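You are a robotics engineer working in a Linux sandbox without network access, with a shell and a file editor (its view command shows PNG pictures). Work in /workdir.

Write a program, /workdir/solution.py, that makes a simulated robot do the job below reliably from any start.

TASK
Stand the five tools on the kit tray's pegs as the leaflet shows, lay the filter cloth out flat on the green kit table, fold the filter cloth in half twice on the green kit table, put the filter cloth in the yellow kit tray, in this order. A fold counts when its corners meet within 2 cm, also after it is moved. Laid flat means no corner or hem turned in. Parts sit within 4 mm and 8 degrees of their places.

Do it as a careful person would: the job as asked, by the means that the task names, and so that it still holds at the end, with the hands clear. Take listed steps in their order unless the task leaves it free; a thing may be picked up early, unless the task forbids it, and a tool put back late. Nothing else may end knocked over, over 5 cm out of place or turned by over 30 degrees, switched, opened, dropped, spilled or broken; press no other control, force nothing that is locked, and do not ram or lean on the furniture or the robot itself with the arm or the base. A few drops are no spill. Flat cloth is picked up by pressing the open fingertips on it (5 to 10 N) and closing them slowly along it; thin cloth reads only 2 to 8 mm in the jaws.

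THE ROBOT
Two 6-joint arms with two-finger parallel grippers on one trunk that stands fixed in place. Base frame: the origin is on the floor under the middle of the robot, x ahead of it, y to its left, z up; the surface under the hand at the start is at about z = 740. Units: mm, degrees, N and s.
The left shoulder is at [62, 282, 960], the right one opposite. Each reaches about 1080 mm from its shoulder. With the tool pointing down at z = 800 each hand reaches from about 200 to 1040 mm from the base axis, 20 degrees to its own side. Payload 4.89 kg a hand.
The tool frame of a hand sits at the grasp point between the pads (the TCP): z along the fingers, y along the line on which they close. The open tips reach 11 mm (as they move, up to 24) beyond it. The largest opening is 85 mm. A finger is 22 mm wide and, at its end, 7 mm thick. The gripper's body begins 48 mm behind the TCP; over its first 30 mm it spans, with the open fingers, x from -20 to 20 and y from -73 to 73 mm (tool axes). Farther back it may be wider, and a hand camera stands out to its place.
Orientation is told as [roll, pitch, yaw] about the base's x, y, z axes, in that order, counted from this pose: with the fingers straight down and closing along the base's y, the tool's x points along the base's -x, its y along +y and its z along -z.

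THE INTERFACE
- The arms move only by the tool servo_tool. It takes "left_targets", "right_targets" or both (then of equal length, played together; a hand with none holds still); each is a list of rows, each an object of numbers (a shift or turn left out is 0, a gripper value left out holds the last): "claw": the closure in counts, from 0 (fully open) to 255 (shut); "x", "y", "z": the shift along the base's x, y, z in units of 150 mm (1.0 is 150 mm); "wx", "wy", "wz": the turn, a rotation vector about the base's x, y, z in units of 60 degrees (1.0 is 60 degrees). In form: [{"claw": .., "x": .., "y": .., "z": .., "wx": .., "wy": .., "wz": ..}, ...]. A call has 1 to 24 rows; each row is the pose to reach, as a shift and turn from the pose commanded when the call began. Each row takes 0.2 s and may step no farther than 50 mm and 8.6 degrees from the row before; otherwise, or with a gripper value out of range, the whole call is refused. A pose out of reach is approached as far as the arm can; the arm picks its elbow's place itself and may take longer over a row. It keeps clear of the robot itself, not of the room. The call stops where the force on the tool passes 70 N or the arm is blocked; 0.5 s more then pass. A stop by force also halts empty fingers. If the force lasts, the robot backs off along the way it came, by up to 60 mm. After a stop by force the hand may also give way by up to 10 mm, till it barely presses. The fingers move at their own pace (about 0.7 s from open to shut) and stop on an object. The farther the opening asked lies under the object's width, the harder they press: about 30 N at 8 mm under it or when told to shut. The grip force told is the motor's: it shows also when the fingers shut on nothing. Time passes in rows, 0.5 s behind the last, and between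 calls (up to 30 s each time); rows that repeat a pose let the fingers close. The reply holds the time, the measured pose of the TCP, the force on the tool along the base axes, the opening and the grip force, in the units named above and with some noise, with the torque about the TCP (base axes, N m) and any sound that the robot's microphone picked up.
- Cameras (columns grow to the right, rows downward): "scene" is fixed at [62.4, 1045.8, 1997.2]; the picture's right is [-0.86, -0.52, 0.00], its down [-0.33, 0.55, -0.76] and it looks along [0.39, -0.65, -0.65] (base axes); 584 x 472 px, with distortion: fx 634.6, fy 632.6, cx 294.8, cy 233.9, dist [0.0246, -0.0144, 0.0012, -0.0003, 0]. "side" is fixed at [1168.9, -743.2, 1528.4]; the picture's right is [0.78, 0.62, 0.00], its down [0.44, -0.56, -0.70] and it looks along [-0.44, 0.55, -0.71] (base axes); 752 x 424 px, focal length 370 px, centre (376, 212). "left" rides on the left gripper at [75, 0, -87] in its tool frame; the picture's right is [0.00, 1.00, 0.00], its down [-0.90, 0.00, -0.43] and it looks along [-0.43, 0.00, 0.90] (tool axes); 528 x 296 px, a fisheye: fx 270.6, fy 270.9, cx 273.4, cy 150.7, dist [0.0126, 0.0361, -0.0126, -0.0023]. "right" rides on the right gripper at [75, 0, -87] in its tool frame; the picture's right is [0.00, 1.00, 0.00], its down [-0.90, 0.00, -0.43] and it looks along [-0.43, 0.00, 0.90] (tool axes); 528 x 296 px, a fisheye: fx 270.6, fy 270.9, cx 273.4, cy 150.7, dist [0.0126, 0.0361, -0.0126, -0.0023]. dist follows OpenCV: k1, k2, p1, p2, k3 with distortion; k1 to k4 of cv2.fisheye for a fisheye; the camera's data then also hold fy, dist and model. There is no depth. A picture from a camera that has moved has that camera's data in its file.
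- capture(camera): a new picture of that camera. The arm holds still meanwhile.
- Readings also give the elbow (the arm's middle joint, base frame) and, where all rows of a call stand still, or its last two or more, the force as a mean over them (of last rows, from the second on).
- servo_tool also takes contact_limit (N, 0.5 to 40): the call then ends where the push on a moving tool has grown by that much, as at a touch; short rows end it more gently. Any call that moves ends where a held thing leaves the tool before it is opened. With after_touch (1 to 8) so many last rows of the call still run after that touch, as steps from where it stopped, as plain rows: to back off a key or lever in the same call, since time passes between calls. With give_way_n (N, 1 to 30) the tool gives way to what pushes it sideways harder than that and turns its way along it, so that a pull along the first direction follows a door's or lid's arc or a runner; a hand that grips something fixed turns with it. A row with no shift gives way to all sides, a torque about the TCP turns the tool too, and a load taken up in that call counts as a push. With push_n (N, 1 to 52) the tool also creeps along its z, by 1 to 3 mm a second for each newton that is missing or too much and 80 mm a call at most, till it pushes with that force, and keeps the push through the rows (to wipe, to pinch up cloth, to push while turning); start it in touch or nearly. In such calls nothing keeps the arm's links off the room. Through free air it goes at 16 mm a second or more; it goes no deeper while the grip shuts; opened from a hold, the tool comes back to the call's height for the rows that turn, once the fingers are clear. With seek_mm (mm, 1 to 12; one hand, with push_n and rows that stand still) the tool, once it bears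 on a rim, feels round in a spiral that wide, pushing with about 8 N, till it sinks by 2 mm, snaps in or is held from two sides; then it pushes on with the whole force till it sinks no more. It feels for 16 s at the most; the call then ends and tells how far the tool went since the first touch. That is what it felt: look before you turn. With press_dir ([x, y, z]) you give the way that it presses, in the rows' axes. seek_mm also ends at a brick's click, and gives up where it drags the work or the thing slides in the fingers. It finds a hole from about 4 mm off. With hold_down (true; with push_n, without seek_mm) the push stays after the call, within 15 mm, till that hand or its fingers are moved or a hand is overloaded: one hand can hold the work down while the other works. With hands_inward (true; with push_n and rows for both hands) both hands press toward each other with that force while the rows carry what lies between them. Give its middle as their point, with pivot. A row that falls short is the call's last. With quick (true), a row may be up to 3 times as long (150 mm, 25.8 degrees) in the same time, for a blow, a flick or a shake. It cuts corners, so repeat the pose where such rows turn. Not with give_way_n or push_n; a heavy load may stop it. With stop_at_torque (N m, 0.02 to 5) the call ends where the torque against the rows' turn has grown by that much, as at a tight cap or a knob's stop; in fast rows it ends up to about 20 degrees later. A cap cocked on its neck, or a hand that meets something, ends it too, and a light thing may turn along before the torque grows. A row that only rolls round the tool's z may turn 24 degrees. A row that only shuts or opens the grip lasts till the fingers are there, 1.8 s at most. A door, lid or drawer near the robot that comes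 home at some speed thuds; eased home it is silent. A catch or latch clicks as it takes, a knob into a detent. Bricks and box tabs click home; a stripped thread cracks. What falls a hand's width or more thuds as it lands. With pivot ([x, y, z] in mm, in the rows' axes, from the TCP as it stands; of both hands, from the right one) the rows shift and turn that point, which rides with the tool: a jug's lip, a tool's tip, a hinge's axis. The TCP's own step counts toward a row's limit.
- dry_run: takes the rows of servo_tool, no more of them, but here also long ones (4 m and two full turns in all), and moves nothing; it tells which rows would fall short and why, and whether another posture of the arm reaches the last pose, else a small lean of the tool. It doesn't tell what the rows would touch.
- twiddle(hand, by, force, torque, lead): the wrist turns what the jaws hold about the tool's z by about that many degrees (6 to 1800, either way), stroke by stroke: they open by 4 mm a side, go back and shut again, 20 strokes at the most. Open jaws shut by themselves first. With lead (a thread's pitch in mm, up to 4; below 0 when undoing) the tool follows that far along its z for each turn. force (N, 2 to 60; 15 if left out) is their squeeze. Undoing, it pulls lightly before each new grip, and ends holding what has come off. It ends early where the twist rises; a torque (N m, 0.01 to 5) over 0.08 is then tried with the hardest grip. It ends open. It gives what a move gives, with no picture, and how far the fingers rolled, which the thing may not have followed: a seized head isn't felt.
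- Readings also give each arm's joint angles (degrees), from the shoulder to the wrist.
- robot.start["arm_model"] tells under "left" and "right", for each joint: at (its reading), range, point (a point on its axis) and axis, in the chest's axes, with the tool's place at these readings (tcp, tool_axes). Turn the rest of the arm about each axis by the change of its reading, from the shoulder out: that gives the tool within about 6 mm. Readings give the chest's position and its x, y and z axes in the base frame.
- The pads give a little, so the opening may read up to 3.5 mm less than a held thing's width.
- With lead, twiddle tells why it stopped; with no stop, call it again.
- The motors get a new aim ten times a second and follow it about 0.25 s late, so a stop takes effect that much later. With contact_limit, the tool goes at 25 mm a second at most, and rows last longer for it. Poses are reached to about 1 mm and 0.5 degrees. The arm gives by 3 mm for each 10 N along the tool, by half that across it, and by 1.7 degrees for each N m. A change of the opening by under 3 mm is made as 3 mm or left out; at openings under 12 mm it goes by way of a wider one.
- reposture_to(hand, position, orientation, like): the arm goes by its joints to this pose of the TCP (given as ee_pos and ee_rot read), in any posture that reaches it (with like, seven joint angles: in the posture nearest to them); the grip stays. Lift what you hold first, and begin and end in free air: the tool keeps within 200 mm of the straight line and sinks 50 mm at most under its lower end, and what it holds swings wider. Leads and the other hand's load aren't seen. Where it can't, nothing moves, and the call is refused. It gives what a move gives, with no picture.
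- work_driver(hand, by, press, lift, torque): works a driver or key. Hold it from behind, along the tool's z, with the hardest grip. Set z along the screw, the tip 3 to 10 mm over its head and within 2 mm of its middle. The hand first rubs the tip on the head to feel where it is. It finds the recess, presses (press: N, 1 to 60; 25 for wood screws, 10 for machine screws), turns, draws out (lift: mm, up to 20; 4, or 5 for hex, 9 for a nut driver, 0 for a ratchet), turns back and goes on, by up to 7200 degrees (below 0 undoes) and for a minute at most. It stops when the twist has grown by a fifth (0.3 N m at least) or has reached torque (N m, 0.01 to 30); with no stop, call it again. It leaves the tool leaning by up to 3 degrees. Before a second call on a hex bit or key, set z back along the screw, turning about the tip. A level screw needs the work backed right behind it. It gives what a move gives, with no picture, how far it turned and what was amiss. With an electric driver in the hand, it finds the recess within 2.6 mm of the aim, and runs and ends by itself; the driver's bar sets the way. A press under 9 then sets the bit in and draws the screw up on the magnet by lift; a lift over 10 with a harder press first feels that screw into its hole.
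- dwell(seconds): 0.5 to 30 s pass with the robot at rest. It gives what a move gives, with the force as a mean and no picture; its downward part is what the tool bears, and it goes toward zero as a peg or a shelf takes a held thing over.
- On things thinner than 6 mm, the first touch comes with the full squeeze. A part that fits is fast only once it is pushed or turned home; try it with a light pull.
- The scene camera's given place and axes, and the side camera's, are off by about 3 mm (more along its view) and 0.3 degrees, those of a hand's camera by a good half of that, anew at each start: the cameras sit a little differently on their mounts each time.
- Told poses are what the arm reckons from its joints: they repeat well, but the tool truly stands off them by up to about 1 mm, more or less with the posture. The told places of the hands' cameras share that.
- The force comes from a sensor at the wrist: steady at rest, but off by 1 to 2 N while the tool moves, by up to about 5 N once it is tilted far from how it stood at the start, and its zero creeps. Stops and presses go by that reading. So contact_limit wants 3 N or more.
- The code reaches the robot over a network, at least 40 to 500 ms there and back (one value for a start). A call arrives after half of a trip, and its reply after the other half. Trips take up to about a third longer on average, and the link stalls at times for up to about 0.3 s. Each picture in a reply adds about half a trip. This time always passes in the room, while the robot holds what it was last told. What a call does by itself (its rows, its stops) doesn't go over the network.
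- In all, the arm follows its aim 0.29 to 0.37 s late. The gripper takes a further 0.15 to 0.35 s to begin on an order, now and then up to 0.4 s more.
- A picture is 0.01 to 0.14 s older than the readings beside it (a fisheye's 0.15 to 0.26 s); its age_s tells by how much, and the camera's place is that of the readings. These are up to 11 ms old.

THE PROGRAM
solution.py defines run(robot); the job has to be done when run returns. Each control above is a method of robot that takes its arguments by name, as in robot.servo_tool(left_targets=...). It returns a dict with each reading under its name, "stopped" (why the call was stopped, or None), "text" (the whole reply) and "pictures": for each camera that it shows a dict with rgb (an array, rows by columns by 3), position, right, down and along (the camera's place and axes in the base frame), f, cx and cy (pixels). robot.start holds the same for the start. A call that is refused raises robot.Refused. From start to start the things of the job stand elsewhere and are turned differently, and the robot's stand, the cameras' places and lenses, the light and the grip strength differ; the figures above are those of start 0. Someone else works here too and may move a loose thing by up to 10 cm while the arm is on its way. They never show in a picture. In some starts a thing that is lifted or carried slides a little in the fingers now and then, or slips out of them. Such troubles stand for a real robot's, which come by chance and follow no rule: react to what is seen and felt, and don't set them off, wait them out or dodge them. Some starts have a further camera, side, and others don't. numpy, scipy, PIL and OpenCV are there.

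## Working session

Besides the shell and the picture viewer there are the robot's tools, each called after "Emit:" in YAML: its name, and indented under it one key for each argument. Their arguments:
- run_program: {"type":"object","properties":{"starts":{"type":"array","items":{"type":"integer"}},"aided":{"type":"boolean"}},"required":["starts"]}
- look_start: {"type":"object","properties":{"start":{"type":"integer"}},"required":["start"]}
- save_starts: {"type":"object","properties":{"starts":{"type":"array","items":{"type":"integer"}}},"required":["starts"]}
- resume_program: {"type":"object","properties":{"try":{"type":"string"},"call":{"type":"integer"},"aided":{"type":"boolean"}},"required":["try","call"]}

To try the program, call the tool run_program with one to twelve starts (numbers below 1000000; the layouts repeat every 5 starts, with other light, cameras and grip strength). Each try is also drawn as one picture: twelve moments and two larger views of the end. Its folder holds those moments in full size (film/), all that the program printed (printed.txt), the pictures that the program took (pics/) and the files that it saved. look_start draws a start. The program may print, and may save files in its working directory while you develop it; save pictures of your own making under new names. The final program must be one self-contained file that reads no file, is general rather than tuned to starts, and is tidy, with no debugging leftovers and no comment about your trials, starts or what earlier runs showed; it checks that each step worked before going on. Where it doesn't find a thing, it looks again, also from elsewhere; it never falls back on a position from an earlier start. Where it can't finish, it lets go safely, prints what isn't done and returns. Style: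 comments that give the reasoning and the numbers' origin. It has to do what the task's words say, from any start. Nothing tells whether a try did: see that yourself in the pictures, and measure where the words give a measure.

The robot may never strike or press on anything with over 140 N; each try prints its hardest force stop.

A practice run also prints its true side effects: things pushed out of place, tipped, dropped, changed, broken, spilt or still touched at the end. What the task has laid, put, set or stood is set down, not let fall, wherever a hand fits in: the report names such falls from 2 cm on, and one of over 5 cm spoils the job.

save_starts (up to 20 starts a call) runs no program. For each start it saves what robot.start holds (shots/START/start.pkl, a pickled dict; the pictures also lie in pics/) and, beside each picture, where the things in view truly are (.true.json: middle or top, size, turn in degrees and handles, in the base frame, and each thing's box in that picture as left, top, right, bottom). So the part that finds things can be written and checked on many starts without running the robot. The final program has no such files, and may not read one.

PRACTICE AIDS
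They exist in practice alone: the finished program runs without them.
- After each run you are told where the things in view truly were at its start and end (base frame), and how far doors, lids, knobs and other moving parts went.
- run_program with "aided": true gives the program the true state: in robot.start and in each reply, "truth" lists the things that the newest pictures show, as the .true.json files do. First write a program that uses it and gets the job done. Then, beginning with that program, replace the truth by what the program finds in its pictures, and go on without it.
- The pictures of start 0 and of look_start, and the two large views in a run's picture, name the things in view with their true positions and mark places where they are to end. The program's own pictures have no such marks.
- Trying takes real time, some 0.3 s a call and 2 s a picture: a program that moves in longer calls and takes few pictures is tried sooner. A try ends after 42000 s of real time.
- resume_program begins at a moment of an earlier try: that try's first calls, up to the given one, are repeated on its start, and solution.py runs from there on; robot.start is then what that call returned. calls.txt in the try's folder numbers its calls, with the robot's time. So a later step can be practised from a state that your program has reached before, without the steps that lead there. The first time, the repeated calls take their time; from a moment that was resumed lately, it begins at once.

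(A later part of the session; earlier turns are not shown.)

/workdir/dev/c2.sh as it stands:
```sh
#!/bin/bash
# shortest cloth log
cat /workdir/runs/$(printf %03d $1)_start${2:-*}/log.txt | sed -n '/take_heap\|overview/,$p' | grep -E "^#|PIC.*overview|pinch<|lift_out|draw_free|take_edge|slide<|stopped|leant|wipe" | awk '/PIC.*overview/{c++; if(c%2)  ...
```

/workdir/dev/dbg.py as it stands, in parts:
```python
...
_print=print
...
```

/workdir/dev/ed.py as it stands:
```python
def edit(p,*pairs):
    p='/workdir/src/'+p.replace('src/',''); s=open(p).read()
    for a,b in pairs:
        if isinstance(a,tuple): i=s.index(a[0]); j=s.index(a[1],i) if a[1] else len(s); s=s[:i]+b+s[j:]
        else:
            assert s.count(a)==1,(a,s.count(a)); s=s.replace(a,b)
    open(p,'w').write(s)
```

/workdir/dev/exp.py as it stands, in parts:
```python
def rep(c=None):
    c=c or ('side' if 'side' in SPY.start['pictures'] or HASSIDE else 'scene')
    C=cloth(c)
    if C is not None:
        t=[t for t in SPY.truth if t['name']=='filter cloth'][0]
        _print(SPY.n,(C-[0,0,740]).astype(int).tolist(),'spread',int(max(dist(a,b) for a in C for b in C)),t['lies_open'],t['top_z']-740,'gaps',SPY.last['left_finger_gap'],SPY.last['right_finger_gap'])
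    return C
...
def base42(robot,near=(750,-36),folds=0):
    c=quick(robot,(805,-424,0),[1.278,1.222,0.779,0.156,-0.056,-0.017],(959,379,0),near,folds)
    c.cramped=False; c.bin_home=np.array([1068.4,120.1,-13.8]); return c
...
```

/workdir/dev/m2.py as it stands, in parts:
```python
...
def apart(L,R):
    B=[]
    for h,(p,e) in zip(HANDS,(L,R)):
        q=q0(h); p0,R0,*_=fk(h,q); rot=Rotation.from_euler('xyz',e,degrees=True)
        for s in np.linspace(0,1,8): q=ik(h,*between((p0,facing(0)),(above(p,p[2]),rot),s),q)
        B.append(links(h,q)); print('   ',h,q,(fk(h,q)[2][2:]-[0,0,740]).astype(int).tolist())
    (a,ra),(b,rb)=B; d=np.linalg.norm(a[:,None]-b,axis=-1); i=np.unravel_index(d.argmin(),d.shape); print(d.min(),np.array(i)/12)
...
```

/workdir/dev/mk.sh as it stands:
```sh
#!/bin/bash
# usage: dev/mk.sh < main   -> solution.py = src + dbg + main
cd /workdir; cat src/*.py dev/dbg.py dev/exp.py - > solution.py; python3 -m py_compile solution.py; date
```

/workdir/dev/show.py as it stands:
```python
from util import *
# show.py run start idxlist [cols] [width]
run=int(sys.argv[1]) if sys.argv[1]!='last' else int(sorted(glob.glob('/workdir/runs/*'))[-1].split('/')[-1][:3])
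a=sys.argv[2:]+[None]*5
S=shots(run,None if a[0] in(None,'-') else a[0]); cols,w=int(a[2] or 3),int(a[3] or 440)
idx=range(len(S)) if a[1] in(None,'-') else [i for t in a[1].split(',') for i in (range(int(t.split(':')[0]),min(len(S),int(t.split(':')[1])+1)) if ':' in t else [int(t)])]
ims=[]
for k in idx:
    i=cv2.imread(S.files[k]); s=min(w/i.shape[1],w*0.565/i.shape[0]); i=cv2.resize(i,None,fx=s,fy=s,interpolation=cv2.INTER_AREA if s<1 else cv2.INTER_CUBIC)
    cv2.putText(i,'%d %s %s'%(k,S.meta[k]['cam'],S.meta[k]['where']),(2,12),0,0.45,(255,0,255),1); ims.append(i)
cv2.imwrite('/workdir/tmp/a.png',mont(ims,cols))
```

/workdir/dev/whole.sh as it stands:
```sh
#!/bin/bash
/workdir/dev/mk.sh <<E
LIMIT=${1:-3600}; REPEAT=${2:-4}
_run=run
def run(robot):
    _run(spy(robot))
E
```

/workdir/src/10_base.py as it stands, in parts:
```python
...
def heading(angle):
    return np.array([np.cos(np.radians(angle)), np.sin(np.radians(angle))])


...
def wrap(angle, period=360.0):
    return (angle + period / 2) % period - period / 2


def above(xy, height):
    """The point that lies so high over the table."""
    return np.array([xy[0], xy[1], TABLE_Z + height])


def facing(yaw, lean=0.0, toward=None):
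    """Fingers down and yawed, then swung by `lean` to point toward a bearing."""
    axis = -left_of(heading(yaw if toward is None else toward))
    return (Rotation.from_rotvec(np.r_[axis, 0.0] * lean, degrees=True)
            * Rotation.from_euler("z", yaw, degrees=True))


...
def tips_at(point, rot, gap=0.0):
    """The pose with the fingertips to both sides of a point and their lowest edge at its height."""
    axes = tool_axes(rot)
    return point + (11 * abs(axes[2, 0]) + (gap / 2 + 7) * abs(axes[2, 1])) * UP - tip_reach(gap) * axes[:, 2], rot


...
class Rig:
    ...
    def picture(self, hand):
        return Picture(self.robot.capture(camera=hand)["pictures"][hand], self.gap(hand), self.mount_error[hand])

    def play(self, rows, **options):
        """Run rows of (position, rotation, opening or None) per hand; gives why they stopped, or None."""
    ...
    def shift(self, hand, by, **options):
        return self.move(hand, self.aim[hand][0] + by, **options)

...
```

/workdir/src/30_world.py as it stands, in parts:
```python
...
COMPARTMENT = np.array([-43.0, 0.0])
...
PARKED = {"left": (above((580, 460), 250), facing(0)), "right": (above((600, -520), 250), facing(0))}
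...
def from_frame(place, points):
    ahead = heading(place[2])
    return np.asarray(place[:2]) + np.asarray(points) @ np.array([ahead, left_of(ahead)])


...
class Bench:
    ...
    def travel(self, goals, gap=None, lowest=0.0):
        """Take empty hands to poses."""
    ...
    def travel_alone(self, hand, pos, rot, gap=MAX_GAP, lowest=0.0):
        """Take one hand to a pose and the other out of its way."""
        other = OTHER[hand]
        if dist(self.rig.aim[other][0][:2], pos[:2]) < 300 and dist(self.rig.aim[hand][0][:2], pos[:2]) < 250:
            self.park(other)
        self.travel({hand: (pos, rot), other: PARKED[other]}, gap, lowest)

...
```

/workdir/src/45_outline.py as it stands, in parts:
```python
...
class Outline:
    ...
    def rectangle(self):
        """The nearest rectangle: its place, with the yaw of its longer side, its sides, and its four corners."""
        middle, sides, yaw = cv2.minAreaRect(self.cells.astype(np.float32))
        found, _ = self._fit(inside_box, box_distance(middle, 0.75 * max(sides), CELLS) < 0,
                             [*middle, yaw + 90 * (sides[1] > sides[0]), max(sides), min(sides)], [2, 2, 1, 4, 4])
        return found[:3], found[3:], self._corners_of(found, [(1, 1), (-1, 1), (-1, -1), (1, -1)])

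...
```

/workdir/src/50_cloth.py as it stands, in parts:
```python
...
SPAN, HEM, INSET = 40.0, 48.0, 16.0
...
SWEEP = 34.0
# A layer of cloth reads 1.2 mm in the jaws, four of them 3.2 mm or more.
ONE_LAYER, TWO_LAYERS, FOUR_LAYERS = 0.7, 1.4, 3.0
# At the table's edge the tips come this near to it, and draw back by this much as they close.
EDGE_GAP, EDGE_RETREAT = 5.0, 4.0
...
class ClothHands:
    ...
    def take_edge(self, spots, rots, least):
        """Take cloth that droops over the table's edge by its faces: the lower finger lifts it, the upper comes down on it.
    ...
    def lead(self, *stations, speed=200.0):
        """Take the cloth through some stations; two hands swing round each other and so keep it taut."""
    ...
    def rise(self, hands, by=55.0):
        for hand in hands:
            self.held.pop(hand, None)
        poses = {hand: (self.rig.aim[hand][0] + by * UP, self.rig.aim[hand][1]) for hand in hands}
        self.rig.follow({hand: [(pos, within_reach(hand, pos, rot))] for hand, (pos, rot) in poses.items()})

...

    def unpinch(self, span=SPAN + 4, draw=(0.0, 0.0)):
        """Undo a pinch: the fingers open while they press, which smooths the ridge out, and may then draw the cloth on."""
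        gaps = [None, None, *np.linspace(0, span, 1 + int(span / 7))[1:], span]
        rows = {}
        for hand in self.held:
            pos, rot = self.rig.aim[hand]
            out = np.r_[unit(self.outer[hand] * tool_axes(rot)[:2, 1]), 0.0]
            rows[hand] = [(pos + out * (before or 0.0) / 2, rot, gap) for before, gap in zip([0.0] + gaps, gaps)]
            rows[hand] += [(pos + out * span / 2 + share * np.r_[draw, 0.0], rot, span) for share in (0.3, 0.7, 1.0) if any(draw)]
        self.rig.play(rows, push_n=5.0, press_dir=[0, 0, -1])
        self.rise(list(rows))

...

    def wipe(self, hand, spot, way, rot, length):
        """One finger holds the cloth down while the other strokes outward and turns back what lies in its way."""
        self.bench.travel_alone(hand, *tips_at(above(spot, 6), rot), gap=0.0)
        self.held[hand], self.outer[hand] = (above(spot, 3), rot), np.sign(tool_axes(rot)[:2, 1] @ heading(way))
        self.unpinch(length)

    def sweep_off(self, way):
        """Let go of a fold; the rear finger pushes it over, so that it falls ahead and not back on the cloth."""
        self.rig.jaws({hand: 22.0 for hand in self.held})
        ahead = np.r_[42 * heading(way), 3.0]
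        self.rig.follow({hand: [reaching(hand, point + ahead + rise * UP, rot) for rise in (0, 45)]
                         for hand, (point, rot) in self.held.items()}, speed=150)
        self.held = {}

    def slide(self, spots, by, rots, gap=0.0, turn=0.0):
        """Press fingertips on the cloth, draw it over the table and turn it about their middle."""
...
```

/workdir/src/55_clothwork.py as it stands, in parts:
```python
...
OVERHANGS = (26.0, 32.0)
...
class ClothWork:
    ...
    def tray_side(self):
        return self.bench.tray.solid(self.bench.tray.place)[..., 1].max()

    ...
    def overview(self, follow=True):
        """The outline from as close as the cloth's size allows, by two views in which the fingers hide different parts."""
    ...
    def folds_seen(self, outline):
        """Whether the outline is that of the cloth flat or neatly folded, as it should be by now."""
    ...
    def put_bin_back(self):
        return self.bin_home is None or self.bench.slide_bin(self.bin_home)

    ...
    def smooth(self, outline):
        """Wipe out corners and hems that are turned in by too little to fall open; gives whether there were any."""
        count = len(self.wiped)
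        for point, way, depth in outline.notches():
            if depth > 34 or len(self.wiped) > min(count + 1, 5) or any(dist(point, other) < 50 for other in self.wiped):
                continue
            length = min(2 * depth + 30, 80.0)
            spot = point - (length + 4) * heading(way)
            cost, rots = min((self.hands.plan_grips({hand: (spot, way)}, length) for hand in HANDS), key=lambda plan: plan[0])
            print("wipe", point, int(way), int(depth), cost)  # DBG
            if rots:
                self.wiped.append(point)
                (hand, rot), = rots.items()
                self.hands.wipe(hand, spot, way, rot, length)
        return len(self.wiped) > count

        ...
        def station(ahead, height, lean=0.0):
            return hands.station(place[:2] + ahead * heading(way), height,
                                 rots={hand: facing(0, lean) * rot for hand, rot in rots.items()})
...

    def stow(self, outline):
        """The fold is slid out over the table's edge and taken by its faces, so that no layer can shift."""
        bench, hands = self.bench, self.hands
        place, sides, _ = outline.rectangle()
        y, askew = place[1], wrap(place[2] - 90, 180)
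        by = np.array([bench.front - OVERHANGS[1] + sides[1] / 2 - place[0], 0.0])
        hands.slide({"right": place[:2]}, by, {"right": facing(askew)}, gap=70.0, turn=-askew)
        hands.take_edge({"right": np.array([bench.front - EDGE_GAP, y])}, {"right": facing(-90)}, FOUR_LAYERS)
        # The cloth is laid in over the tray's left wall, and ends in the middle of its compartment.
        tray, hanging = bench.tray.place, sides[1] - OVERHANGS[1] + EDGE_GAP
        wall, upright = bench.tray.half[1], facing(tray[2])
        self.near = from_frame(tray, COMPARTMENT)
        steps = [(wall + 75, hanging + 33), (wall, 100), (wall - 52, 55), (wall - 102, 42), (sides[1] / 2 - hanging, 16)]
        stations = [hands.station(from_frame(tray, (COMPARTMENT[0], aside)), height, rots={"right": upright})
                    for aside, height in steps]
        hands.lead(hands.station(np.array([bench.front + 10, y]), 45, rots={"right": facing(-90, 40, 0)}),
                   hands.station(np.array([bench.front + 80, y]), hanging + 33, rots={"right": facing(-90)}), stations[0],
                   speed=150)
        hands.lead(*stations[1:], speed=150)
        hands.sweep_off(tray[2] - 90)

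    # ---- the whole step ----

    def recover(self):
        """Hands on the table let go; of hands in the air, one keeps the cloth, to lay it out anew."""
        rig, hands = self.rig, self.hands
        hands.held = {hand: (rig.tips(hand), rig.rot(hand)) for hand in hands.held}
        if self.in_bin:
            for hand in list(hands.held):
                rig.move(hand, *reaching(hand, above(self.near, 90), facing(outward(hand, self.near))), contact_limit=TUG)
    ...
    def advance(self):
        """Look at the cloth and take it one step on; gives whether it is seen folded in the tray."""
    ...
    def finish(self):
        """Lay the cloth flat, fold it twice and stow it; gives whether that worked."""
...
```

View /workdir/tmp/a.png

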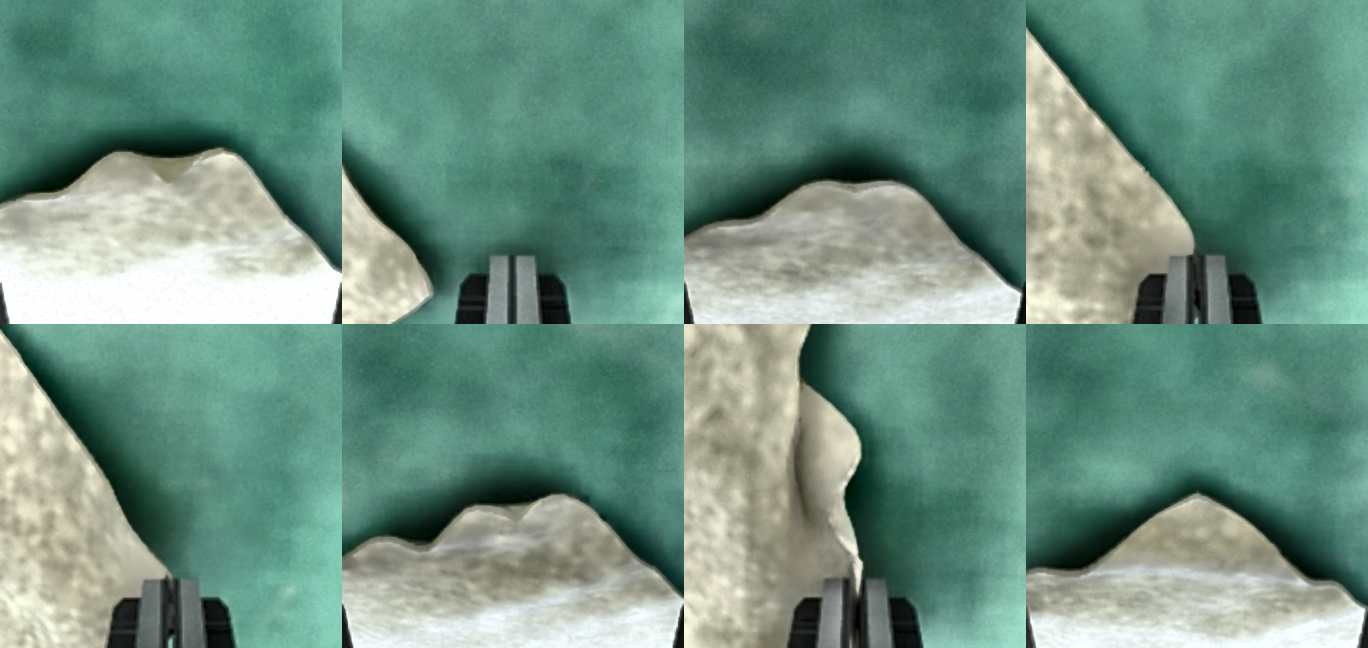

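```bash
cd /workdir && cd dev && python3 - <<'E'
from ed import edit
edit('50_cloth.py',(('    def wipe(self','    def sweep_off'),'''    def wipe(self, hand, spot, way, rot, length):
        """One finger holds the cloth down.  The other, just clear of it, turns back what lies in its way and presses that flat."""
        def pose(gap, clear=1.5):
            tilted = facing(0, np.degrees(np.arctan2(clear, gap + 7)), way) * rot
            return tips_at(above(spot + gap / 2 * heading(way), 6), tilted, min(gap, SPAN))
        gaps = [12.0] * 2 + [*np.linspace(12, length, int(length / 6))] + [length]
        self.bench.travel_alone(hand, *pose(gaps[0]), gap=gaps[0])
        rows = [(*pose(before), gap) for before, gap in zip(gaps[:1] + gaps, gaps)] + [(*pose(length, -1.0), length)] * 4
        self.rig.play({hand: rows}, push_n=5.0, press_dir=[0, 0, -1])
        self.rise([hand])

'''))
edit('55_clothwork.py',('spot = point - (length + 4) * heading(way)','spot = point - (length + 11) * heading(way)'),
 ('min(2 * depth + 30, 80.0)','min(2 * depth + 26, 80.0)'))
edit('50_cloth.py',('def unpinch(self, span=SPAN + 4, draw=(0.0, 0.0)):','def unpinch(self, draw=(0.0, 0.0), span=SPAN + 4):'))
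E
cd ..; sed -n '/def wipe/,/def sweep_off/p' src/50_cloth.py; dev/mk.sh <<'E'
LIMIT=2400
def run(robot):
    c=base42(robot,(790,20)); c.tried=[180,0]; c.shares=[.43,.64]
    _print(c.finish()); _print(c.put_bin_back()); c.bench.travel(PARKED)
E
```

```text
    def wipe(self, hand, spot, way, rot, length):
        """One finger holds the cloth down.  The other, just clear of it, turns back what lies in its way and presses that flat."""
        def pose(gap, clear=1.5):
            tilted = facing(0, np.degrees(np.arctan2(clear, gap + 7)), way) * rot
            return tips_at(above(spot + gap / 2 * heading(way), 6), tilted, min(gap, SPAN))
        gaps = [12.0] * 2 + [*np.linspace(12, length, int(length / 6))] + [length]
        self.bench.travel_alone(hand, *pose(gaps[0]), gap=gaps[0])
        rows = [(*pose(before), gap) for before, gap in zip(gaps[:1] + gaps, gaps)] + [(*pose(length, -1.0), length)] * 4
        self.rig.play({hand: rows}, push_n=5.0, press_dir=[0, 0, -1])
        self.rise([hand])

    def sweep_off(self, way):
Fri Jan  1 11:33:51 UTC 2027
```

Emit:
resume_program:
  try: "044_start9"
  call: 219
  aided: true

```text
start 9: the program crashed; ended at 805 s after 170 calls; force stops 0; side effects: wk bin was pushed out of place; wk cloth is still touched; picture: runs/049_start9/film.png
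truly, at the start (base frame, mm): crevice tool middle [817.0, 353.0, 807.0], turned -112.0 degrees; blower cone middle [734.0, 161.0, 792.0], turned -83.0 degrees; dusting brush middle [802.0, 238.0, 778.0], turned -73.0 degrees; stepped adaptor middle [644.0, 212.0, 781.0], turned -99.0 degrees; upholstery tool middle [746.0, 78.0, 777.0], turned -112.0 degrees; filter cloth middle [935.0, 259.0, 762.0], its own corners [[880.0, 209.0, 741.0], [946.0, 144.0, 741.0], [991.0, 259.0, 791.0], [870.0, 377.0, 748.0]], 20% lying open; green kit table top [965.0, -100.0, 740.0], turned -90.0 degrees; yellow kit tray top [762.0, -425.0, 744.0], turned -90.0 degrees; kit tray middle [805.0, -425.0, 755.0], turned -90.0 degrees
truly, at the end (base frame, mm): crevice tool middle [919.0, -325.0, 811.0], turned -90.0 degrees; blower cone middle [918.0, -368.0, 796.0], turned -48.0 degrees; dusting brush middle [918.0, -422.0, 782.0], turned -40.0 degrees; stepped adaptor middle [918.0, -477.0, 785.0], turned 28.0 degrees; upholstery tool middle [918.0, -522.0, 781.0], turned -89.0 degrees; filter cloth middle [704.0, -14.0, 907.0], its own corners [[698.0, -194.0, 988.0], [673.0, -146.0, 757.0], [665.0, 141.0, 797.0], [700.0, 140.0, 989.0]], 16% lying open; green kit table top [965.0, -100.0, 740.0], turned -90.0 degrees; yellow kit tray top [763.0, -424.0, 744.0], turned -90.0 degrees; kit tray middle [806.0, -424.0, 755.0], turned -90.0 degrees; cloth bin middle [959.0, 377.0, 762.0], turned -90.0 degrees
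Traceback (most recent call last):
  File "solution.py", line 2213, in run
    _print(c.finish()); _print(c.put_bin_back()); c.bench.travel(PARKED)
           ~~~~~~~~^^
  File "solution.py", line 2080, in finish
    if self.advance():
       ~~~~~~~~~~~~^^
  File "solution.py", line 2065, in advance
    self.open_further(outline)
    ~~~~~~~~~~~~~~~~~^^^^^^^^^
  File "solution.py", line 1951, in open_further
    if stuck or not self.relay(outline):
                    ~~~~~~~~~~^^^^^^^^^
  File "solution.py", line 1904, in relay
    self.lay_open(way, side)
    ~~~~~~~~~~~~~^^^^^^^^^^^
  File "solution.py", line 1856, in lay_open
    hands.stretch(max(LONG, hands.width() + 10))
    ~~~~~~~~~~~~~^^^^^^^^^^^^^^^^^^^^^^^^^^^^^^^
  File "solution.py", line 1577, in stretch
    self.rig.follow({hand: [(self.rig.aim[hand][0] + SIDE[hand] * step, self.rig.aim[hand][1])] for hand in HANDS},
    ~~~~~~~~~~~~~~~^^^^^^^^^^^^^^^^^^^^^^^^^^^^^^^^^^^^^^^^^^^^^^^^^^^^^^^^^^^^^^^^^^^^^^^^^^^^^^^^^^^^^^^^^^^^^^^^
  File "solution.py", line 277, in follow
    return self.play(rows, **options)
           ~~~~~~~~~^^^^^^^^^^^^^^^^^
  File "solution.py", line 232, in play
    self.state = self.robot.servo_tool(**targets, **options)
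                 ~~~~~~~~~~~~~~~~~~~~~^^^^^^^^^^^^^^^^^^^^^^
  File "solution.py", line 2141, in servo_tool
    if time.time()-T0>LIMIT: raise SystemError('dev time limit')
                             ^^^^^^^^^^^^^^^^^^^^^^^^^^^^^^^^^^^
SystemError: dev time limit
```

```bash
cd /workdir; W=150 dev/c2.sh 49 9 | grep -v "corner \[" ; grep -E "PIC.*overview" runs/049_start9/log.txt | awk 'NR%2==0{printf "%s,",$3}'
```

```text
4 PIC 1 right  [[965,119,1],[712,188,10],[629,-54,3],[905,-135,5]] 0.85 20.0
# folds 0 excess [-43.3  -2.5] fill 0.993 flaws [647, 64, 92, 803] [798.1  12.8  74.3]
# plans (580, [616, -97], [898, -174], -1, 180, 293.0) (1388, [708, 201], [970, 121], 1, 0, None) (1468, [705, 202], [616, -97], -1, 180, None) (1795,
9 t446/50 pinch<take_corners L [642.0,-54.8,26.2] [-1,0,-15] g8.0/5 R [895.0,-126.1,26.4] [0,0,-14] g5.7/25
14 t462/145 unpinch<settle L [650.3,104.1,25.0] [0,0,-90] g44.5/1 R [649.7,-159.7,24.6] [0,0,-88] g44.8/0
20 PIC 5 right  [[873,-175,1],[865,109,10],[648,118,7],[656,-171,3]] 0.73 19.0
# folds 0 excess [-58. -35.] fill 1.000 flaws [126, 74, 142, 334] [748. -26.  90.]
# draw in [51.  0.] {'left': ([842.,  84.]), 'right': ([ 844., -138.])}
21 t476/174 slide<draw_in L [842.1,83.7,33.0] [0,0,-90] g0.0/26 R [844.0,-138.2,33.3] [0,0,-90] g0.0/25
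22 t478/184 slide<draw_in L [893.1,82.6,25.4] [0,0,-90] g0.0/26 R [895.4,-138.5,25.2] [0,0,-90] g0.0/25
28 PIC 7 right  [[913,-176,1],[909,107,10],[690,119,5],[695,-169,3]] 0.72 22.0
# folds 0 excess [-59.5 -37. ] fill 1.005 flaws [180, 44, 178, 332] [790.6 -28.   89.3]
# plans (669, [918, 116], [918, -177], 1, 0, 293.0) (1071, [660, 125], [661, -171], -1, 180, 293.0) (1462, [659, 125], [919, 115], 1, 0, None) (1552, 
33 t498/239 pinch<take_corners L [871.8,105.1,26.8] [1,-12,-90] g2.3/28 R [870.5,-172.8,27.9] [0,28,-90] g4.2/7
37 t514/363 unpinch<settle L [902.6,110.6,25.0] [0,-12,-89] g44.5/1 R [903.0,-169.0,25.1] [0,28,-90] g44.5/1
43 PIC 11 right  [[928,-177,1],[920,105,1],[583,106,4],[600,-187,9]] 0.98 17.0
# folds 0 excess [-19.2  -1.2] fill 0.977 flaws [892, 199, 34, 102] [768.8 -29.8   2.2]
# draw in [36.5  0. ] {'left': ([888.,  82.]), 'right': ([ 900., -132.])}
44 t528/397 slide<draw_in L [887.6,81.9,34.4] [4,-2,-90] g0.0/24 R [899.1,-131.6,34.6] [2,1,-90] g0.0/26
45 t530/413 slide<draw_in L [923.4,82.3,25.6] [4,-2,-90] g0.0/24 R [935.5,-131.9,25.2] [2,1,-90] g0.0/26
51 PIC 13 right  [[969,-173,2],[954,108,11],[613,112,7],[621,-181,10]] 0.99 11.0
# folds 0 excess [5.  0.3] fill 0.997 flaws [381, 107, 82, 86] [788.7 -27.8   1.6]
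# draw in [20.  0.] {'left': ([930.,  86.]), 'right': ([ 936., -134.])}
52 t544/454 slide<draw_in L [927.2,87.1,34.7] [7,-2,-90] g0.0/24 R [933.2,-134.9,34.4] [6,2,-90] g0.0/26
53 t546/466 slide<draw_in L [947.2,87.3,25.7] [8,-2,-90] g0.0/24 R [953.6,-134.6,25.6] [6,2,-90] g0.0/26
59 PIC 15 right  [[976,-175,2],[965,107,11],[623,116,7],[627,-177,10]] 1.0 11.0
# folds 0 excess [4.3 2.4] fill 0.999 flaws [308, 115, 59, 90] [797.8 -25.6   0.7]
# wipe [974.1 124.2] 48 10 9.524842703596903
60 t561/511 wipe<smooth L [936.8,86.3,31.5] [4,-8,-42] g12.2/0 R [599.7,-519.7,250.3] [0,0,0] g12.2/0
61 t565/537 wipe<smooth L [951.0,101.0,23.0] [-1,-9,-41] g47.1/1
62 t567/546 rise<wipe L [950.2,101.0,74.2] [-1,-8,-41] g46.7/0
66 PIC 17 right  [[976,-175,2],[972,114,8],[623,116,7],[627,-177,10]] 1.0 10.0
# folds 0 excess [4.2 1.7] fill 1.000 flaws [84, 87, 58, 82] [799.1 -26.8   0.5]
69 t585/615 pinch<fold_once L [795.7,102.3,25.6] [0,0,-90] g2.3/24 R [798.8,-156.0,25.5] [0,0,-89] g2.3/23
78 PIC 19 right  [[684,-182,3],[679,113,1],[678,114,18],[681,-177,15]] 0.51 18.0
# folds 1 excess [3.1 4.5] fill 1.000 flaws [87, 65, 102, 109] [763.8 -26.9  90.8]
79 t606/773 slide<fold_again L [827.1,43.0,34.3] [0,0,-89] g30.4/0 R [700.9,-98.6,33.2] [0,0,1] g30.0/0
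80 t611/869 slide<fold_again L [655.4,-42.7,25.3] [0,0,0] g30.4/0 R [796.5,-171.0,26.0] [0,0,90] g30.0/0
86 PIC 21 right overview<fold_again [[879,-190,3],[587,-184,-6],[581,-189,8],[874,-194,14]] 0.52 14.0
# slid [  2.7   0.1 179.4]
87 t626/928 take_edge<fold_again L [524.2,-31.9,130.3] [0,-8,-90] g66.5/0 R [524.1,-177.5,129.3] [0,-8,90] g66.5/0
88 t630/937 take_edge<fold_again L [549.5,-31.1,10.9] [60,-4,-97] g66.5/0 R [550.3,-179.5,11.6] [-60,-4,97] g66.5/0
89 t631/942 take_edge<fold_again L [599.7,-31.7,10.9] [60,-4,-97] g66.5/0 R [600.4,-180.0,10.6] [-60,-4,97] g66.5/0
90 t635/991 take_edge<fold_again L [573.4,-30.8,15.6] [60,-4,-97] g3.0/10 R [574.6,-180.2,16.3] [-60,-4,97] g3.0/8
99 PIC 23 right  [[870,-191,1],[869,-189,12],[880,-192,1],[866,-197,1]] 0.27 24.0
# folds 2 excess [1.9 2.3] fill 0.990 flaws [81, 134, 175, 110] [ 805.  -107.6   91.1]
100 t656/1166 slide<stow R [804.9,-107.5,26.6] [0,0,1] g70.3/0
101 t660/1220 slide<stow R [646.5,-107.2,19.5] [0,0,0] g70.3/1
103 t664/1243 take_edge<stow R [523.8,-107.8,129.8] [0,0,-90] g66.1/0
104 t666/1251 take_edge<stow R [550.8,-108.4,11.8] [60,0,-90] g66.1/0
105 t668/1258 take_edge<stow R [601.0,-107.9,11.6] [60,0,-90] g66.1/0
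106 t672/1310 take_edge<stow R [575.2,-108.1,16.2] [60,0,-90] g4.9/7
114 PIC 25 right  [[847,-379,8],[748,-387,29],[842,-376,22],[843,-374,16]] 0.26 45.0
# folds 2 excess [0.4 5.5] fill 0.999 flaws [84, 166, 22, 670] [ 762.  -446.     1.3]
# filter cloth: the fold has come out askew
124 PIC 31 right  [[847,-379,8],[748,-387,29],[842,-376,22],[843,-374,16]] 0.26 45.0
# folds 0 excess [-173.5 -140.8] fill 0.991 flaws [121, 169, 43, 721] [ 761.8 -445.3    1.9]
# plans
# heap bare 0.0
140 t726/1640 pinch<take_heap R [717.0,-423.6,32.1] [0,0,0] g1.9/20
149 PIC 38 right  [[805,14,1],[804,-191,11],[680,-16,17],[687,83,9]] 0.3 43.0
# folds 0 excess [-102.3 -167.1] fill 1.001 flaws [1131, 1825, 1553, 1827] [733.8 -66.   90.9]
# plans (1975, [687, 85], [799, -213], 0, 0, None) (2343, [646, 24], [799, -213], 0, 180, None) (2734, [648, 47], [693, -189], -1, 180, None) (2749, [
154 t762/1955 pinch<take_corners L [692.1,31.8,27.9] [0,-36,15] g1.9/33 R [777.0,-164.9,27.7] [0,0,24] g2.7/33
159 t779/2187 unpinch<settle L [869.2,169.9,25.1] [0,-36,-5] g44.5/1 R [881.8,-220.9,23.7] [0,0,3] g43.7/1
164 PIC 42 right  [[641,-71,1],[889,-219,1],[707,-15,1],[886,174,6]] 0.52 27.0
# folds 0 excess [-63.2 -61.5] fill 0.843 flaws [955, 893, 1350, 19372] [837.5 -28.9  48.5]
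# plans (636, [890, 177], [641, -71], -1, 180, 352.0) (1144, [641, -72], [878, -243], -1, 180, 293.0) (1818, [890, 177], [642, -72], 0, 180, None) (20
169 t802/2353 pinch<take_corners L [901.2,122.2,25.5] [0,0,-145] g2.3/27 R [687.8,-91.9,25.7] [0,0,48] g2.7/9
1,5,7,11,13,15,17,19,21,23,25,31,38,42,
```

```bash
cd /workdir; sed -n '/^90 /,/^114 /p' runs/049_start9/log.txt | cut -c1-190; cd dev; python3 show.py 49 9 17,19,22,23,24,25 3 500
```

```text
90 t635/991 take_edge<fold_again L [573.4,-30.8,15.6] [60,-4,-97] F[1,2,1] g3.0/10 R [574.6,-180.2,16.3] [-60,-4,97] F[2,0,4] g3.0/8
91 t638/1047 lead<fold_again L [728.3,-32.6,158.6] [0,-8,-90] F[0,0,0] g2.7/10 R [729.1,-182.0,158.4] [0,-8,90] F[0,0,0] g2.7/7
92 t641/1084 lead<fold_again L [845.5,-33.9,36.1] [0,-8,-90] F[-1,0,0] g2.7/10 R [847.0,-183.5,38.1] [0,-8,90] F[0,0,3] g3.4/8
93 t642/1103 jaws<sweep_off L [845.5,-33.9,36.5] [0,-8,-90] F[0,0,0] g22.0/0 R [846.1,-183.4,36.9] [0,-8,90] F[0,0,0] g21.7/0
94 t644/1119 sweep_off<fold_again L [885.8,-32.7,85.3] [3,-10,-91] F[-1,1,-1] g22.0/0 R [888.6,-183.8,84.0] [0,-8,90] F[0,0,-1] g21.7/0
95 t647/1129 park<overview L [579.1,459.1,250.3] [0,0,0] F[-1,0,0] g22.0/0
96 t651/1141 overview<advance R [748.6,-157.3,150.0] [0,14,-30] F[0,0,0] g0.0/26
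97 PIC 22 right overview<advance [[870,-191,1],[869,-189,12],[880,-192,1],[866,-197,1]] 0.27 24.0
98 t654/1153 overview<advance R [749.0,-57.2,149.7] [0,14,31] F[-1,-1,0] g0.0/27
99 PIC 23 right overview<advance [[870,-191,1],[869,-189,12],[880,-192,1],[866,-197,1]] 0.27 24.0
# folds 2 excess [1.9 2.3] fill 0.990 flaws [81, 134, 175, 110] [ 805.  -107.6   91.1]
100 t656/1166 slide<stow R [804.9,-107.5,26.6] [0,0,1] F[0,0,0] g70.3/0
101 t660/1220 slide<stow R [646.5,-107.2,19.5] [0,0,0] F[1,0,4] g70.3/1
102 t661/1235 rise<slide R [645.5,-107.2,72.1] [0,0,0] F[0,0,-1] g69.9/0
103 t664/1243 take_edge<stow R [523.8,-107.8,129.8] [0,0,-90] F[0,0,0] g66.1/0
104 t666/1251 take_edge<stow R [550.8,-108.4,11.8] [60,0,-90] F[1,1,1] g66.1/0
105 t668/1258 take_edge<stow R [601.0,-107.9,11.6] [60,0,-90] F[1,1,1] g66.1/0
106 t672/1310 take_edge<stow R [575.2,-108.1,16.2] [60,0,-90] F[2,1,3] g4.9/7
107 t677/1386 lead<stow R [762.5,-222.1,178.2] [0,0,0] F[0,0,0] g4.2/4
108 t681/1436 lead<stow R [763.1,-471.9,41.7] [0,0,0] F[0,2,5] g4.6/33
109 t683/1454 jaws<sweep_off R [763.5,-472.6,41.6] [0,0,0] F[0,0,0] g22.0/0
110 t684/1474 sweep_off<stow R [760.6,-512.4,85.8] [0,0,0] F[0,0,0] g22.0/0
111 t686/1481 overview<advance R [749.1,-473.8,149.7] [0,14,-30] F[0,0,0] g0.0/26
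112 PIC 24 right overview<advance [[847,-379,8],[748,-387,29],[842,-376,22],[843,-374,16]] 0.26 45.0
113 t688/1489 overview<advance R [749.1,-374.8,149.7] [0,14,30] F[0,0,0] g0.0/26
114 PIC 25 right overview<advance [[847,-379,8],[748,-387,29],[842,-376,22],[843,-374,16]] 0.26 45.0
```

View /workdir/tmp/a.png

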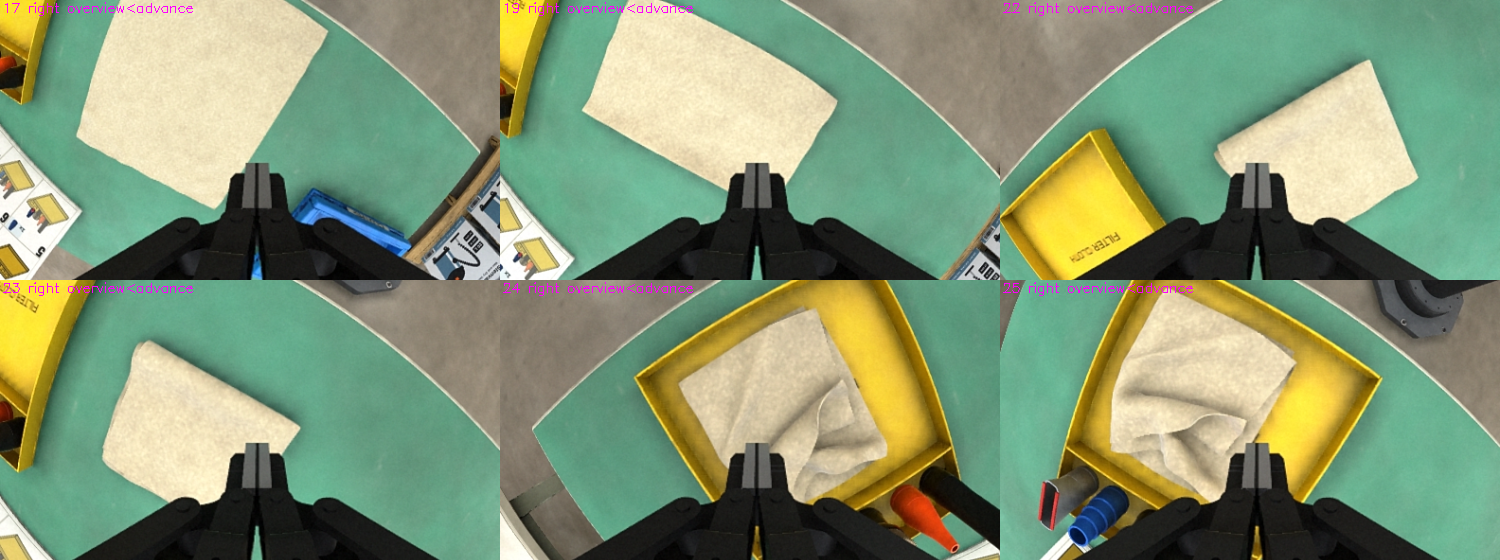

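```bash
cd /workdir/dev && python3 - <<'E'
from ed import edit
edit('55_clothwork.py',(('    def stow(self','    # ---- the whole step'),'''    def stow(self, outline):
        """The fold is slid out over the table's edge and taken by its faces, so that no layer can shift.

        Hung up, the layers would flare apart.  So the cloth is drawn over the table and the tray's left wall like a trailer.
        """
        bench, hands, tray = self.bench, self.hands, self.bench.tray.place
        place, sides, _ = outline.rectangle()
        grip, askew = np.array([bench.front - EDGE_GAP, self.tray_side() + 300]), wrap(place[2] - 90, 180)
        trailing = sides[1] - OVERHANGS[1] + EDGE_GAP
        hands.slide({"right": place[:2]}, grip + (trailing - sides[1] / 2, 0) - place[:2], {"right": facing(askew)},
                    gap=70.0, turn=-askew)
        hands.take_edge({"right": grip}, {"right": facing(-90)}, FOUR_LAYERS)
        # Pulled sideways at one edge, a sheet turns about the point two thirds of the way across it.
        arm = 2 / 3 * sides[1]
        stations = [hands.station(grip + (arm - EDGE_RETREAT, 0) - arm * heading(turn), 20, rots={"right": facing(turn - 90)})
                    for turn in np.linspace(0, 90 + tray[2], 5)]
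        wall = bench.tray.half[1]
        steps = [(wall + 90, 25), (wall + 20, 66), (wall - 20, 66), (wall - 100, 42), (sides[1] / 2 - trailing, 20)]
        stations += [hands.station(from_frame(tray, (COMPARTMENT[0], aside)), height, rots={"right": facing(tray[2])})
                     for aside, height in steps]
        self.near = from_frame(tray, COMPARTMENT)
        hands.lead(*stations, speed=150)
        hands.sweep_off(tray[2] - 90)

'''))
E
cd ..; dev/mk.sh <<'E'
LIMIT=900
def run(robot):
    c=base42(robot,(805,-107),2); H=c.hands; lead=H.lead
    def l2(*st,**k):
        for part in (st[:5],st[5:7],st[7:9],st[9:]):
            lead(*part,**k); rep(); c.rig.picture('right')
    H.lead=l2
    c.advance(); rep(); _print(c.folds_seen(c.overview())); _print(c.put_bin_back()); c.bench.travel(PARKED)
E
```

```text
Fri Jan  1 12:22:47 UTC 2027
```

Emit:
resume_program:
  try: "049_start9"
  call: 318
  aided: true

```text
start 9: the program ran to its end; ended at 724 s after 45 calls; force stops 0; side effects: none; picture: runs/050_start9/film.png
truly, at the start (base frame, mm): crevice tool middle [817.0, 353.0, 807.0], turned -112.0 degrees; blower cone middle [734.0, 161.0, 792.0], turned -83.0 degrees; dusting brush middle [802.0, 238.0, 778.0], turned -73.0 degrees; stepped adaptor middle [644.0, 212.0, 781.0], turned -99.0 degrees; upholstery tool middle [746.0, 78.0, 777.0], turned -112.0 degrees; filter cloth middle [935.0, 259.0, 762.0], its own corners [[880.0, 209.0, 741.0], [946.0, 144.0, 741.0], [991.0, 259.0, 791.0], [870.0, 377.0, 748.0]], 20% lying open; green kit table top [965.0, -100.0, 740.0], turned -90.0 degrees; yellow kit tray top [762.0, -425.0, 744.0], turned -90.0 degrees; kit tray middle [805.0, -425.0, 755.0], turned -90.0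 degrees
truly, at the end (base frame, mm): crevice tool middle [919.0, -325.0, 811.0], turned -90.0 degrees; blower cone middle [918.0, -368.0, 796.0], turned -48.0 degrees; dusting brush middle [919.0, -422.0, 782.0], turned -40.0 degrees; stepped adaptor middle [918.0, -477.0, 785.0], turned 28.0 degrees; upholstery tool middle [918.0, -522.0, 781.0], turned -89.0 degrees; filter cloth middle [763.0, -446.0, 748.0], its own corners [[845.0, -381.0, 745.0], [842.0, -376.0, 756.0], [844.0, -368.0, 745.0], [849.0, -381.0, 747.0]], 26% lying open; green kit table top [965.0, -100.0, 740.0], turned -90.0 degrees; yellow kit tray top [763.0, -424.0, 744.0], turned -90.0 degrees; kit tray middle [806.0, -424.0, 755.0], turned -90.0 degrees
13 [[777, -6, 1], [775, -5, 12], [778, 6, 1], [783, -9, 2]] spread 15 0.2 57.0 gaps 0.0 3.0
16 [[844, -212, 1], [842, -211, 11], [844, -200, 1], [849, -215, 2]] spread 15 0.16 103.0 gaps 0.0 3.0
19 [[846, -313, 6], [842, -310, 19], [845, -301, 14], [850, -313, 8]] spread 14 0.19 79.0 gaps 0.0 3.0
22 [[845, -381, 5], [842, -376, 16], [844, -369, 5], [849, -381, 7]] spread 13 0.2 59.0 gaps 0.0 3.0
26 [[845, -381, 5], [842, -376, 16], [844, -368, 5], [849, -381, 7]] spread 14 0.26 27.0 gaps 0.0 22.4
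True
True
```

```bash
cd /workdir; grep -E "^#|lead|take_edge|slide" runs/050_start9/log.txt | cut -c1-150; cd dev; python3 show.py 50 9 3,5,7,9,11,12 3 440
```

```text
# folds 2 excess [1.8 1.7] fill 0.988 flaws [52, 138, 187, 125] [ 805.8 -107.5   91. ]
5 t661/23 slide<stow R [805.0,-107.6,26.8] [0,0,1] F[0,0,0] g69.9/0
6 t666/89 slide<stow R [646.3,2.3,19.4] [0,0,0] F[1,-1,5] g70.3/1
7 t666/102 rise<slide R [645.3,2.4,72.6] [0,0,0] F[0,0,0] g69.9/0
8 t670/112 take_edge<stow R [523.9,2.9,129.6] [0,0,-90] F[0,0,0] g66.1/0
9 t672/120 take_edge<stow R [551.2,2.9,11.3] [60,0,-90] F[2,1,1] g66.1/0
10 t673/125 take_edge<stow R [600.6,3.1,11.2] [60,0,-90] F[1,1,1] g66.1/0
11 t678/178 take_edge<stow R [575.1,2.9,16.2] [61,0,-90] F[2,1,4] g4.2/33
12 t683/278 lead<l2 R [694.8,-95.9,43.3] [0,0,0] F[0,0,0] g3.0/33
15 t685/336 lead<l2 R [762.5,-276.9,89.0] [0,0,0] F[0,0,0] g3.0/33
18 t687/381 lead<l2 R [762.5,-397.4,65.3] [0,0,0] F[0,1,0] g3.0/33
21 t689/415 lead<l2 R [762.6,-471.4,44.6] [0,0,0] F[0,1,3] g3.0/33
# folds 2 excess [1.5 6.3] fill 1.004 flaws [187, 18, 44, 152] [ 760.8 -446.6    0.9]
31 t698/491 gauge_box<slide_bin L [800.9,447.8,259.4] [0,0,0] F[0,0,0] g0.0/27 R [600.6,-520.1,249.3] [0,0,0] F[0,0,0] g0.0/23
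32 PIC 13 left gauge_box<slide_bin [[845,-381,5],[842,-376,16],[844,-368,5],[849,-381,7]] 0.26 27.0
33 t700/499 gauge_box<slide_bin L [799.4,310.5,259.9] [0,0,0] F[-1,1,0] g0.0/27
34 PIC 14 left gauge_box<slide_bin [[845,-381,5],[842,-376,16],[844,-368,5],[849,-381,7]] 0.26 27.0
# bin [959. 379.   0.] [ 109.4 -258.9  -13.8]
35 t704/512 slide_bin<put_bin_back L [856.4,380.0,80.9] [0,0,-90] F[0,0,0] g55.5/0
36 t706/518 slide_bin<put_bin_back L [856.1,380.2,51.4] [0,0,-90] F[0,0,0] g55.5/0
37 t707/525 jaws<slide_bin L [856.1,380.1,51.6] [0,0,-90] F[0,0,0] g17.1/26
38 t712/546 slide_bin<put_bin_back L [966.0,145.8,51.0] [8,0,-104] F[0,1,0] g16.7/27
39 t713/550 jaws<slide_bin L [967.3,146.1,51.0] [8,0,-104] F[-1,1,0] g45.6/0
40 t715/555 slide_bin<put_bin_back L [966.4,146.1,91.0] [8,0,-104] F[-1,0,0] g45.6/0
41 t718/567 gauge_box<slide_bin L [800.6,190.9,259.2] [0,0,0] F[0,0,0] g0.0/18
42 PIC 15 left gauge_box<slide_bin [[845,-381,5],[842,-376,16],[844,-368,5],[849,-381,7]] 0.26 27.0
43 t720/574 gauge_box<slide_bin L [800.1,50.3,259.7] [0,0,0] F[0,0,0] g0.0/18
44 PIC 16 left gauge_box<slide_bin [[845,-381,5],[842,-376,16],[844,-368,5],[849,-381,7]] 0.26 27.0
# bin [1064.5  118.4  -14.2] [3.9 1.7 0.4]
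```

View /workdir/tmp/a.png

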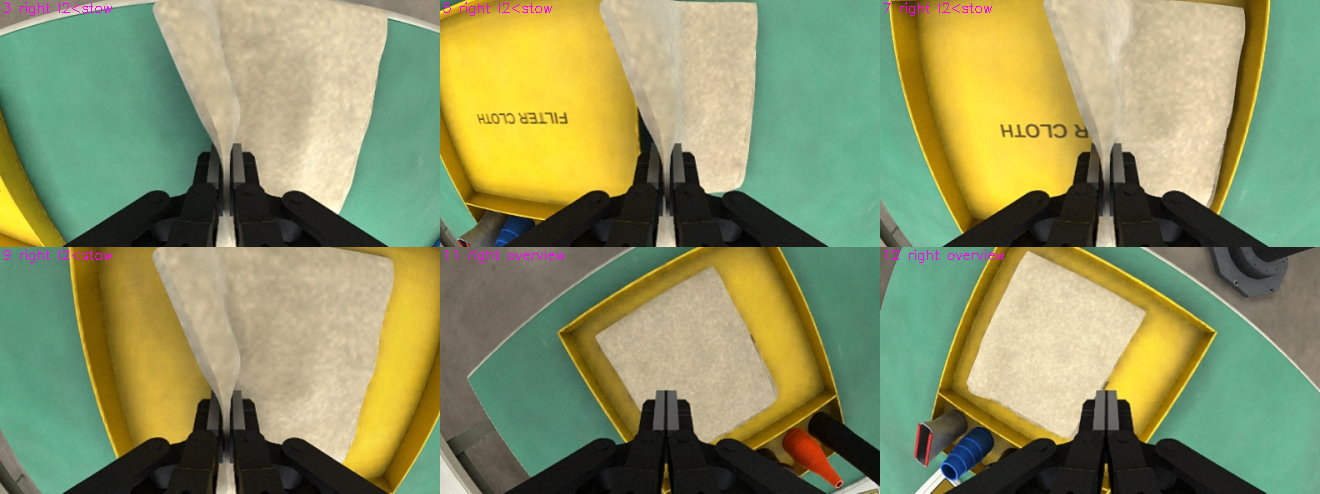

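```bash
cd /workdir/dev && python3 - <<'E'
from ed import edit
edit('55_clothwork.py',('''        steps = [(wall + 90, 25), (wall + 20, 66), (wall - 20, 66), (wall - 100, 42), (sides[1] / 2 - trailing, 20)]
''','''        # The bend under the fingers takes up some 18 mm.
        steps = [(wall + 90, 25), (wall + 20, 66), (wall - 20, 66), (wall - 100, 42), (sides[1] / 2 - trailing + 18, 20)]
'''))
edit('50_cloth.py',('four of them 3.2 mm or more','four of them 3 mm or more'),('= 0.7, 1.4, 3.0','= 0.7, 1.4, 2.5'))
E
cd ..; cp -r src old/src_050; dev/whole.sh 5400 4
```

```text
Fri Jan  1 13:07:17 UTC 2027
```

Emit:
run_program:
  starts: [12]

```text
start 12: the program crashed; ended at 648 s after 410 calls; force stops 0; side effects: wk bin was pushed out of place; picture: runs/051_start12/film.png
truly, at the start (base frame, mm): crevice tool middle [762.0, 348.0, 807.0], turned -93.0 degrees; blower cone middle [653.0, 300.0, 792.0], turned -72.0 degrees; dusting brush middle [761.0, 243.0, 778.0], turned -100.0 degrees; stepped adaptor middle [681.0, 186.0, 781.0], turned -104.0 degrees; upholstery tool middle [722.0, 104.0, 777.0], turned -66.0 degrees; filter cloth middle [941.0, 236.0, 777.0], its own corners [[895.0, 232.0, 764.0], [898.0, 140.0, 768.0], [1014.0, 299.0, 787.0], [921.0, 351.0, 744.0]], 18% lying open; green kit table top [965.0, -100.0, 740.0], turned -90.0 degrees; yellow kit tray top [762.0, -425.0, 744.0], turned -90.0 degrees
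truly, at the end (base frame, mm): crevice tool middle [918.0, -324.0, 811.0], turned -89.0 degrees; blower cone middle [918.0, -368.0, 796.0], turned -63.0 degrees; dusting brush middle [918.0, -422.0, 782.0], turned -53.0 degrees; stepped adaptor middle [918.0, -477.0, 785.0], turned -88.0 degrees; upholstery tool middle [919.0, -522.0, 781.0], turned -91.0 degrees; filter cloth middle [916.0, 461.0, 779.0], its own corners [[915.0, 496.0, 749.0], [866.0, 408.0, 768.0], [969.0, 428.0, 782.0], [901.0, 472.0, 749.0]], 17% lying open; green kit table top [965.0, -100.0, 740.0], turned -90.0 degrees; yellow kit tray top [763.0, -425.0, 744.0], turned -90.0 degrees; kit tray middle [805.0, -424.0, 755.0], turned -90.0 degrees; tool kit leaflet middle [1166.0, -434.0, 873.0], turned -107.0 degrees
Traceback (most recent call last):
  File "solution.py", line 2084, in finish
    if self.advance():
       ~~~~~~~~~~~~^^
  File "solution.py", line 2069, in advance
    self.open_further(outline)
    ~~~~~~~~~~~~~~~~~^^^^^^^^^
  File "solution.py", line 1953, in open_further
    self.take_heap()
    ~~~~~~~~~~~~~~^^
  File "solution.py", line 1798, in take_heap
    raise Trouble("the cloth is no longer where it was")
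<run_path>.Trouble: the cloth is no longer where it was

During handling of the above exception, another exception occurred:

Traceback (most recent call last):
  File "solution.py", line 2217, in run
    _run(spy(robot))
    ~~~~^^^^^^^^^^^^
  File "solution.py", line 2115, in run
    stowed = cloth_work.finish()
  File "solution.py", line 2087, in finish
    print(f"filter cloth: {trouble}")
    ~~~~~^^^^^^^^^^^^^^^^^^^^^^^^^^^^
  File "solution.py", line 2169, in print
    if SEEN[a[0]]>=REPEAT: raise SystemError('repeated '+a[0])
                           ^^^^^^^^^^^^^^^^^^^^^^^^^^^^^^^^^^^
SystemError: repeated filter cloth: the cloth is no longer where it was
```

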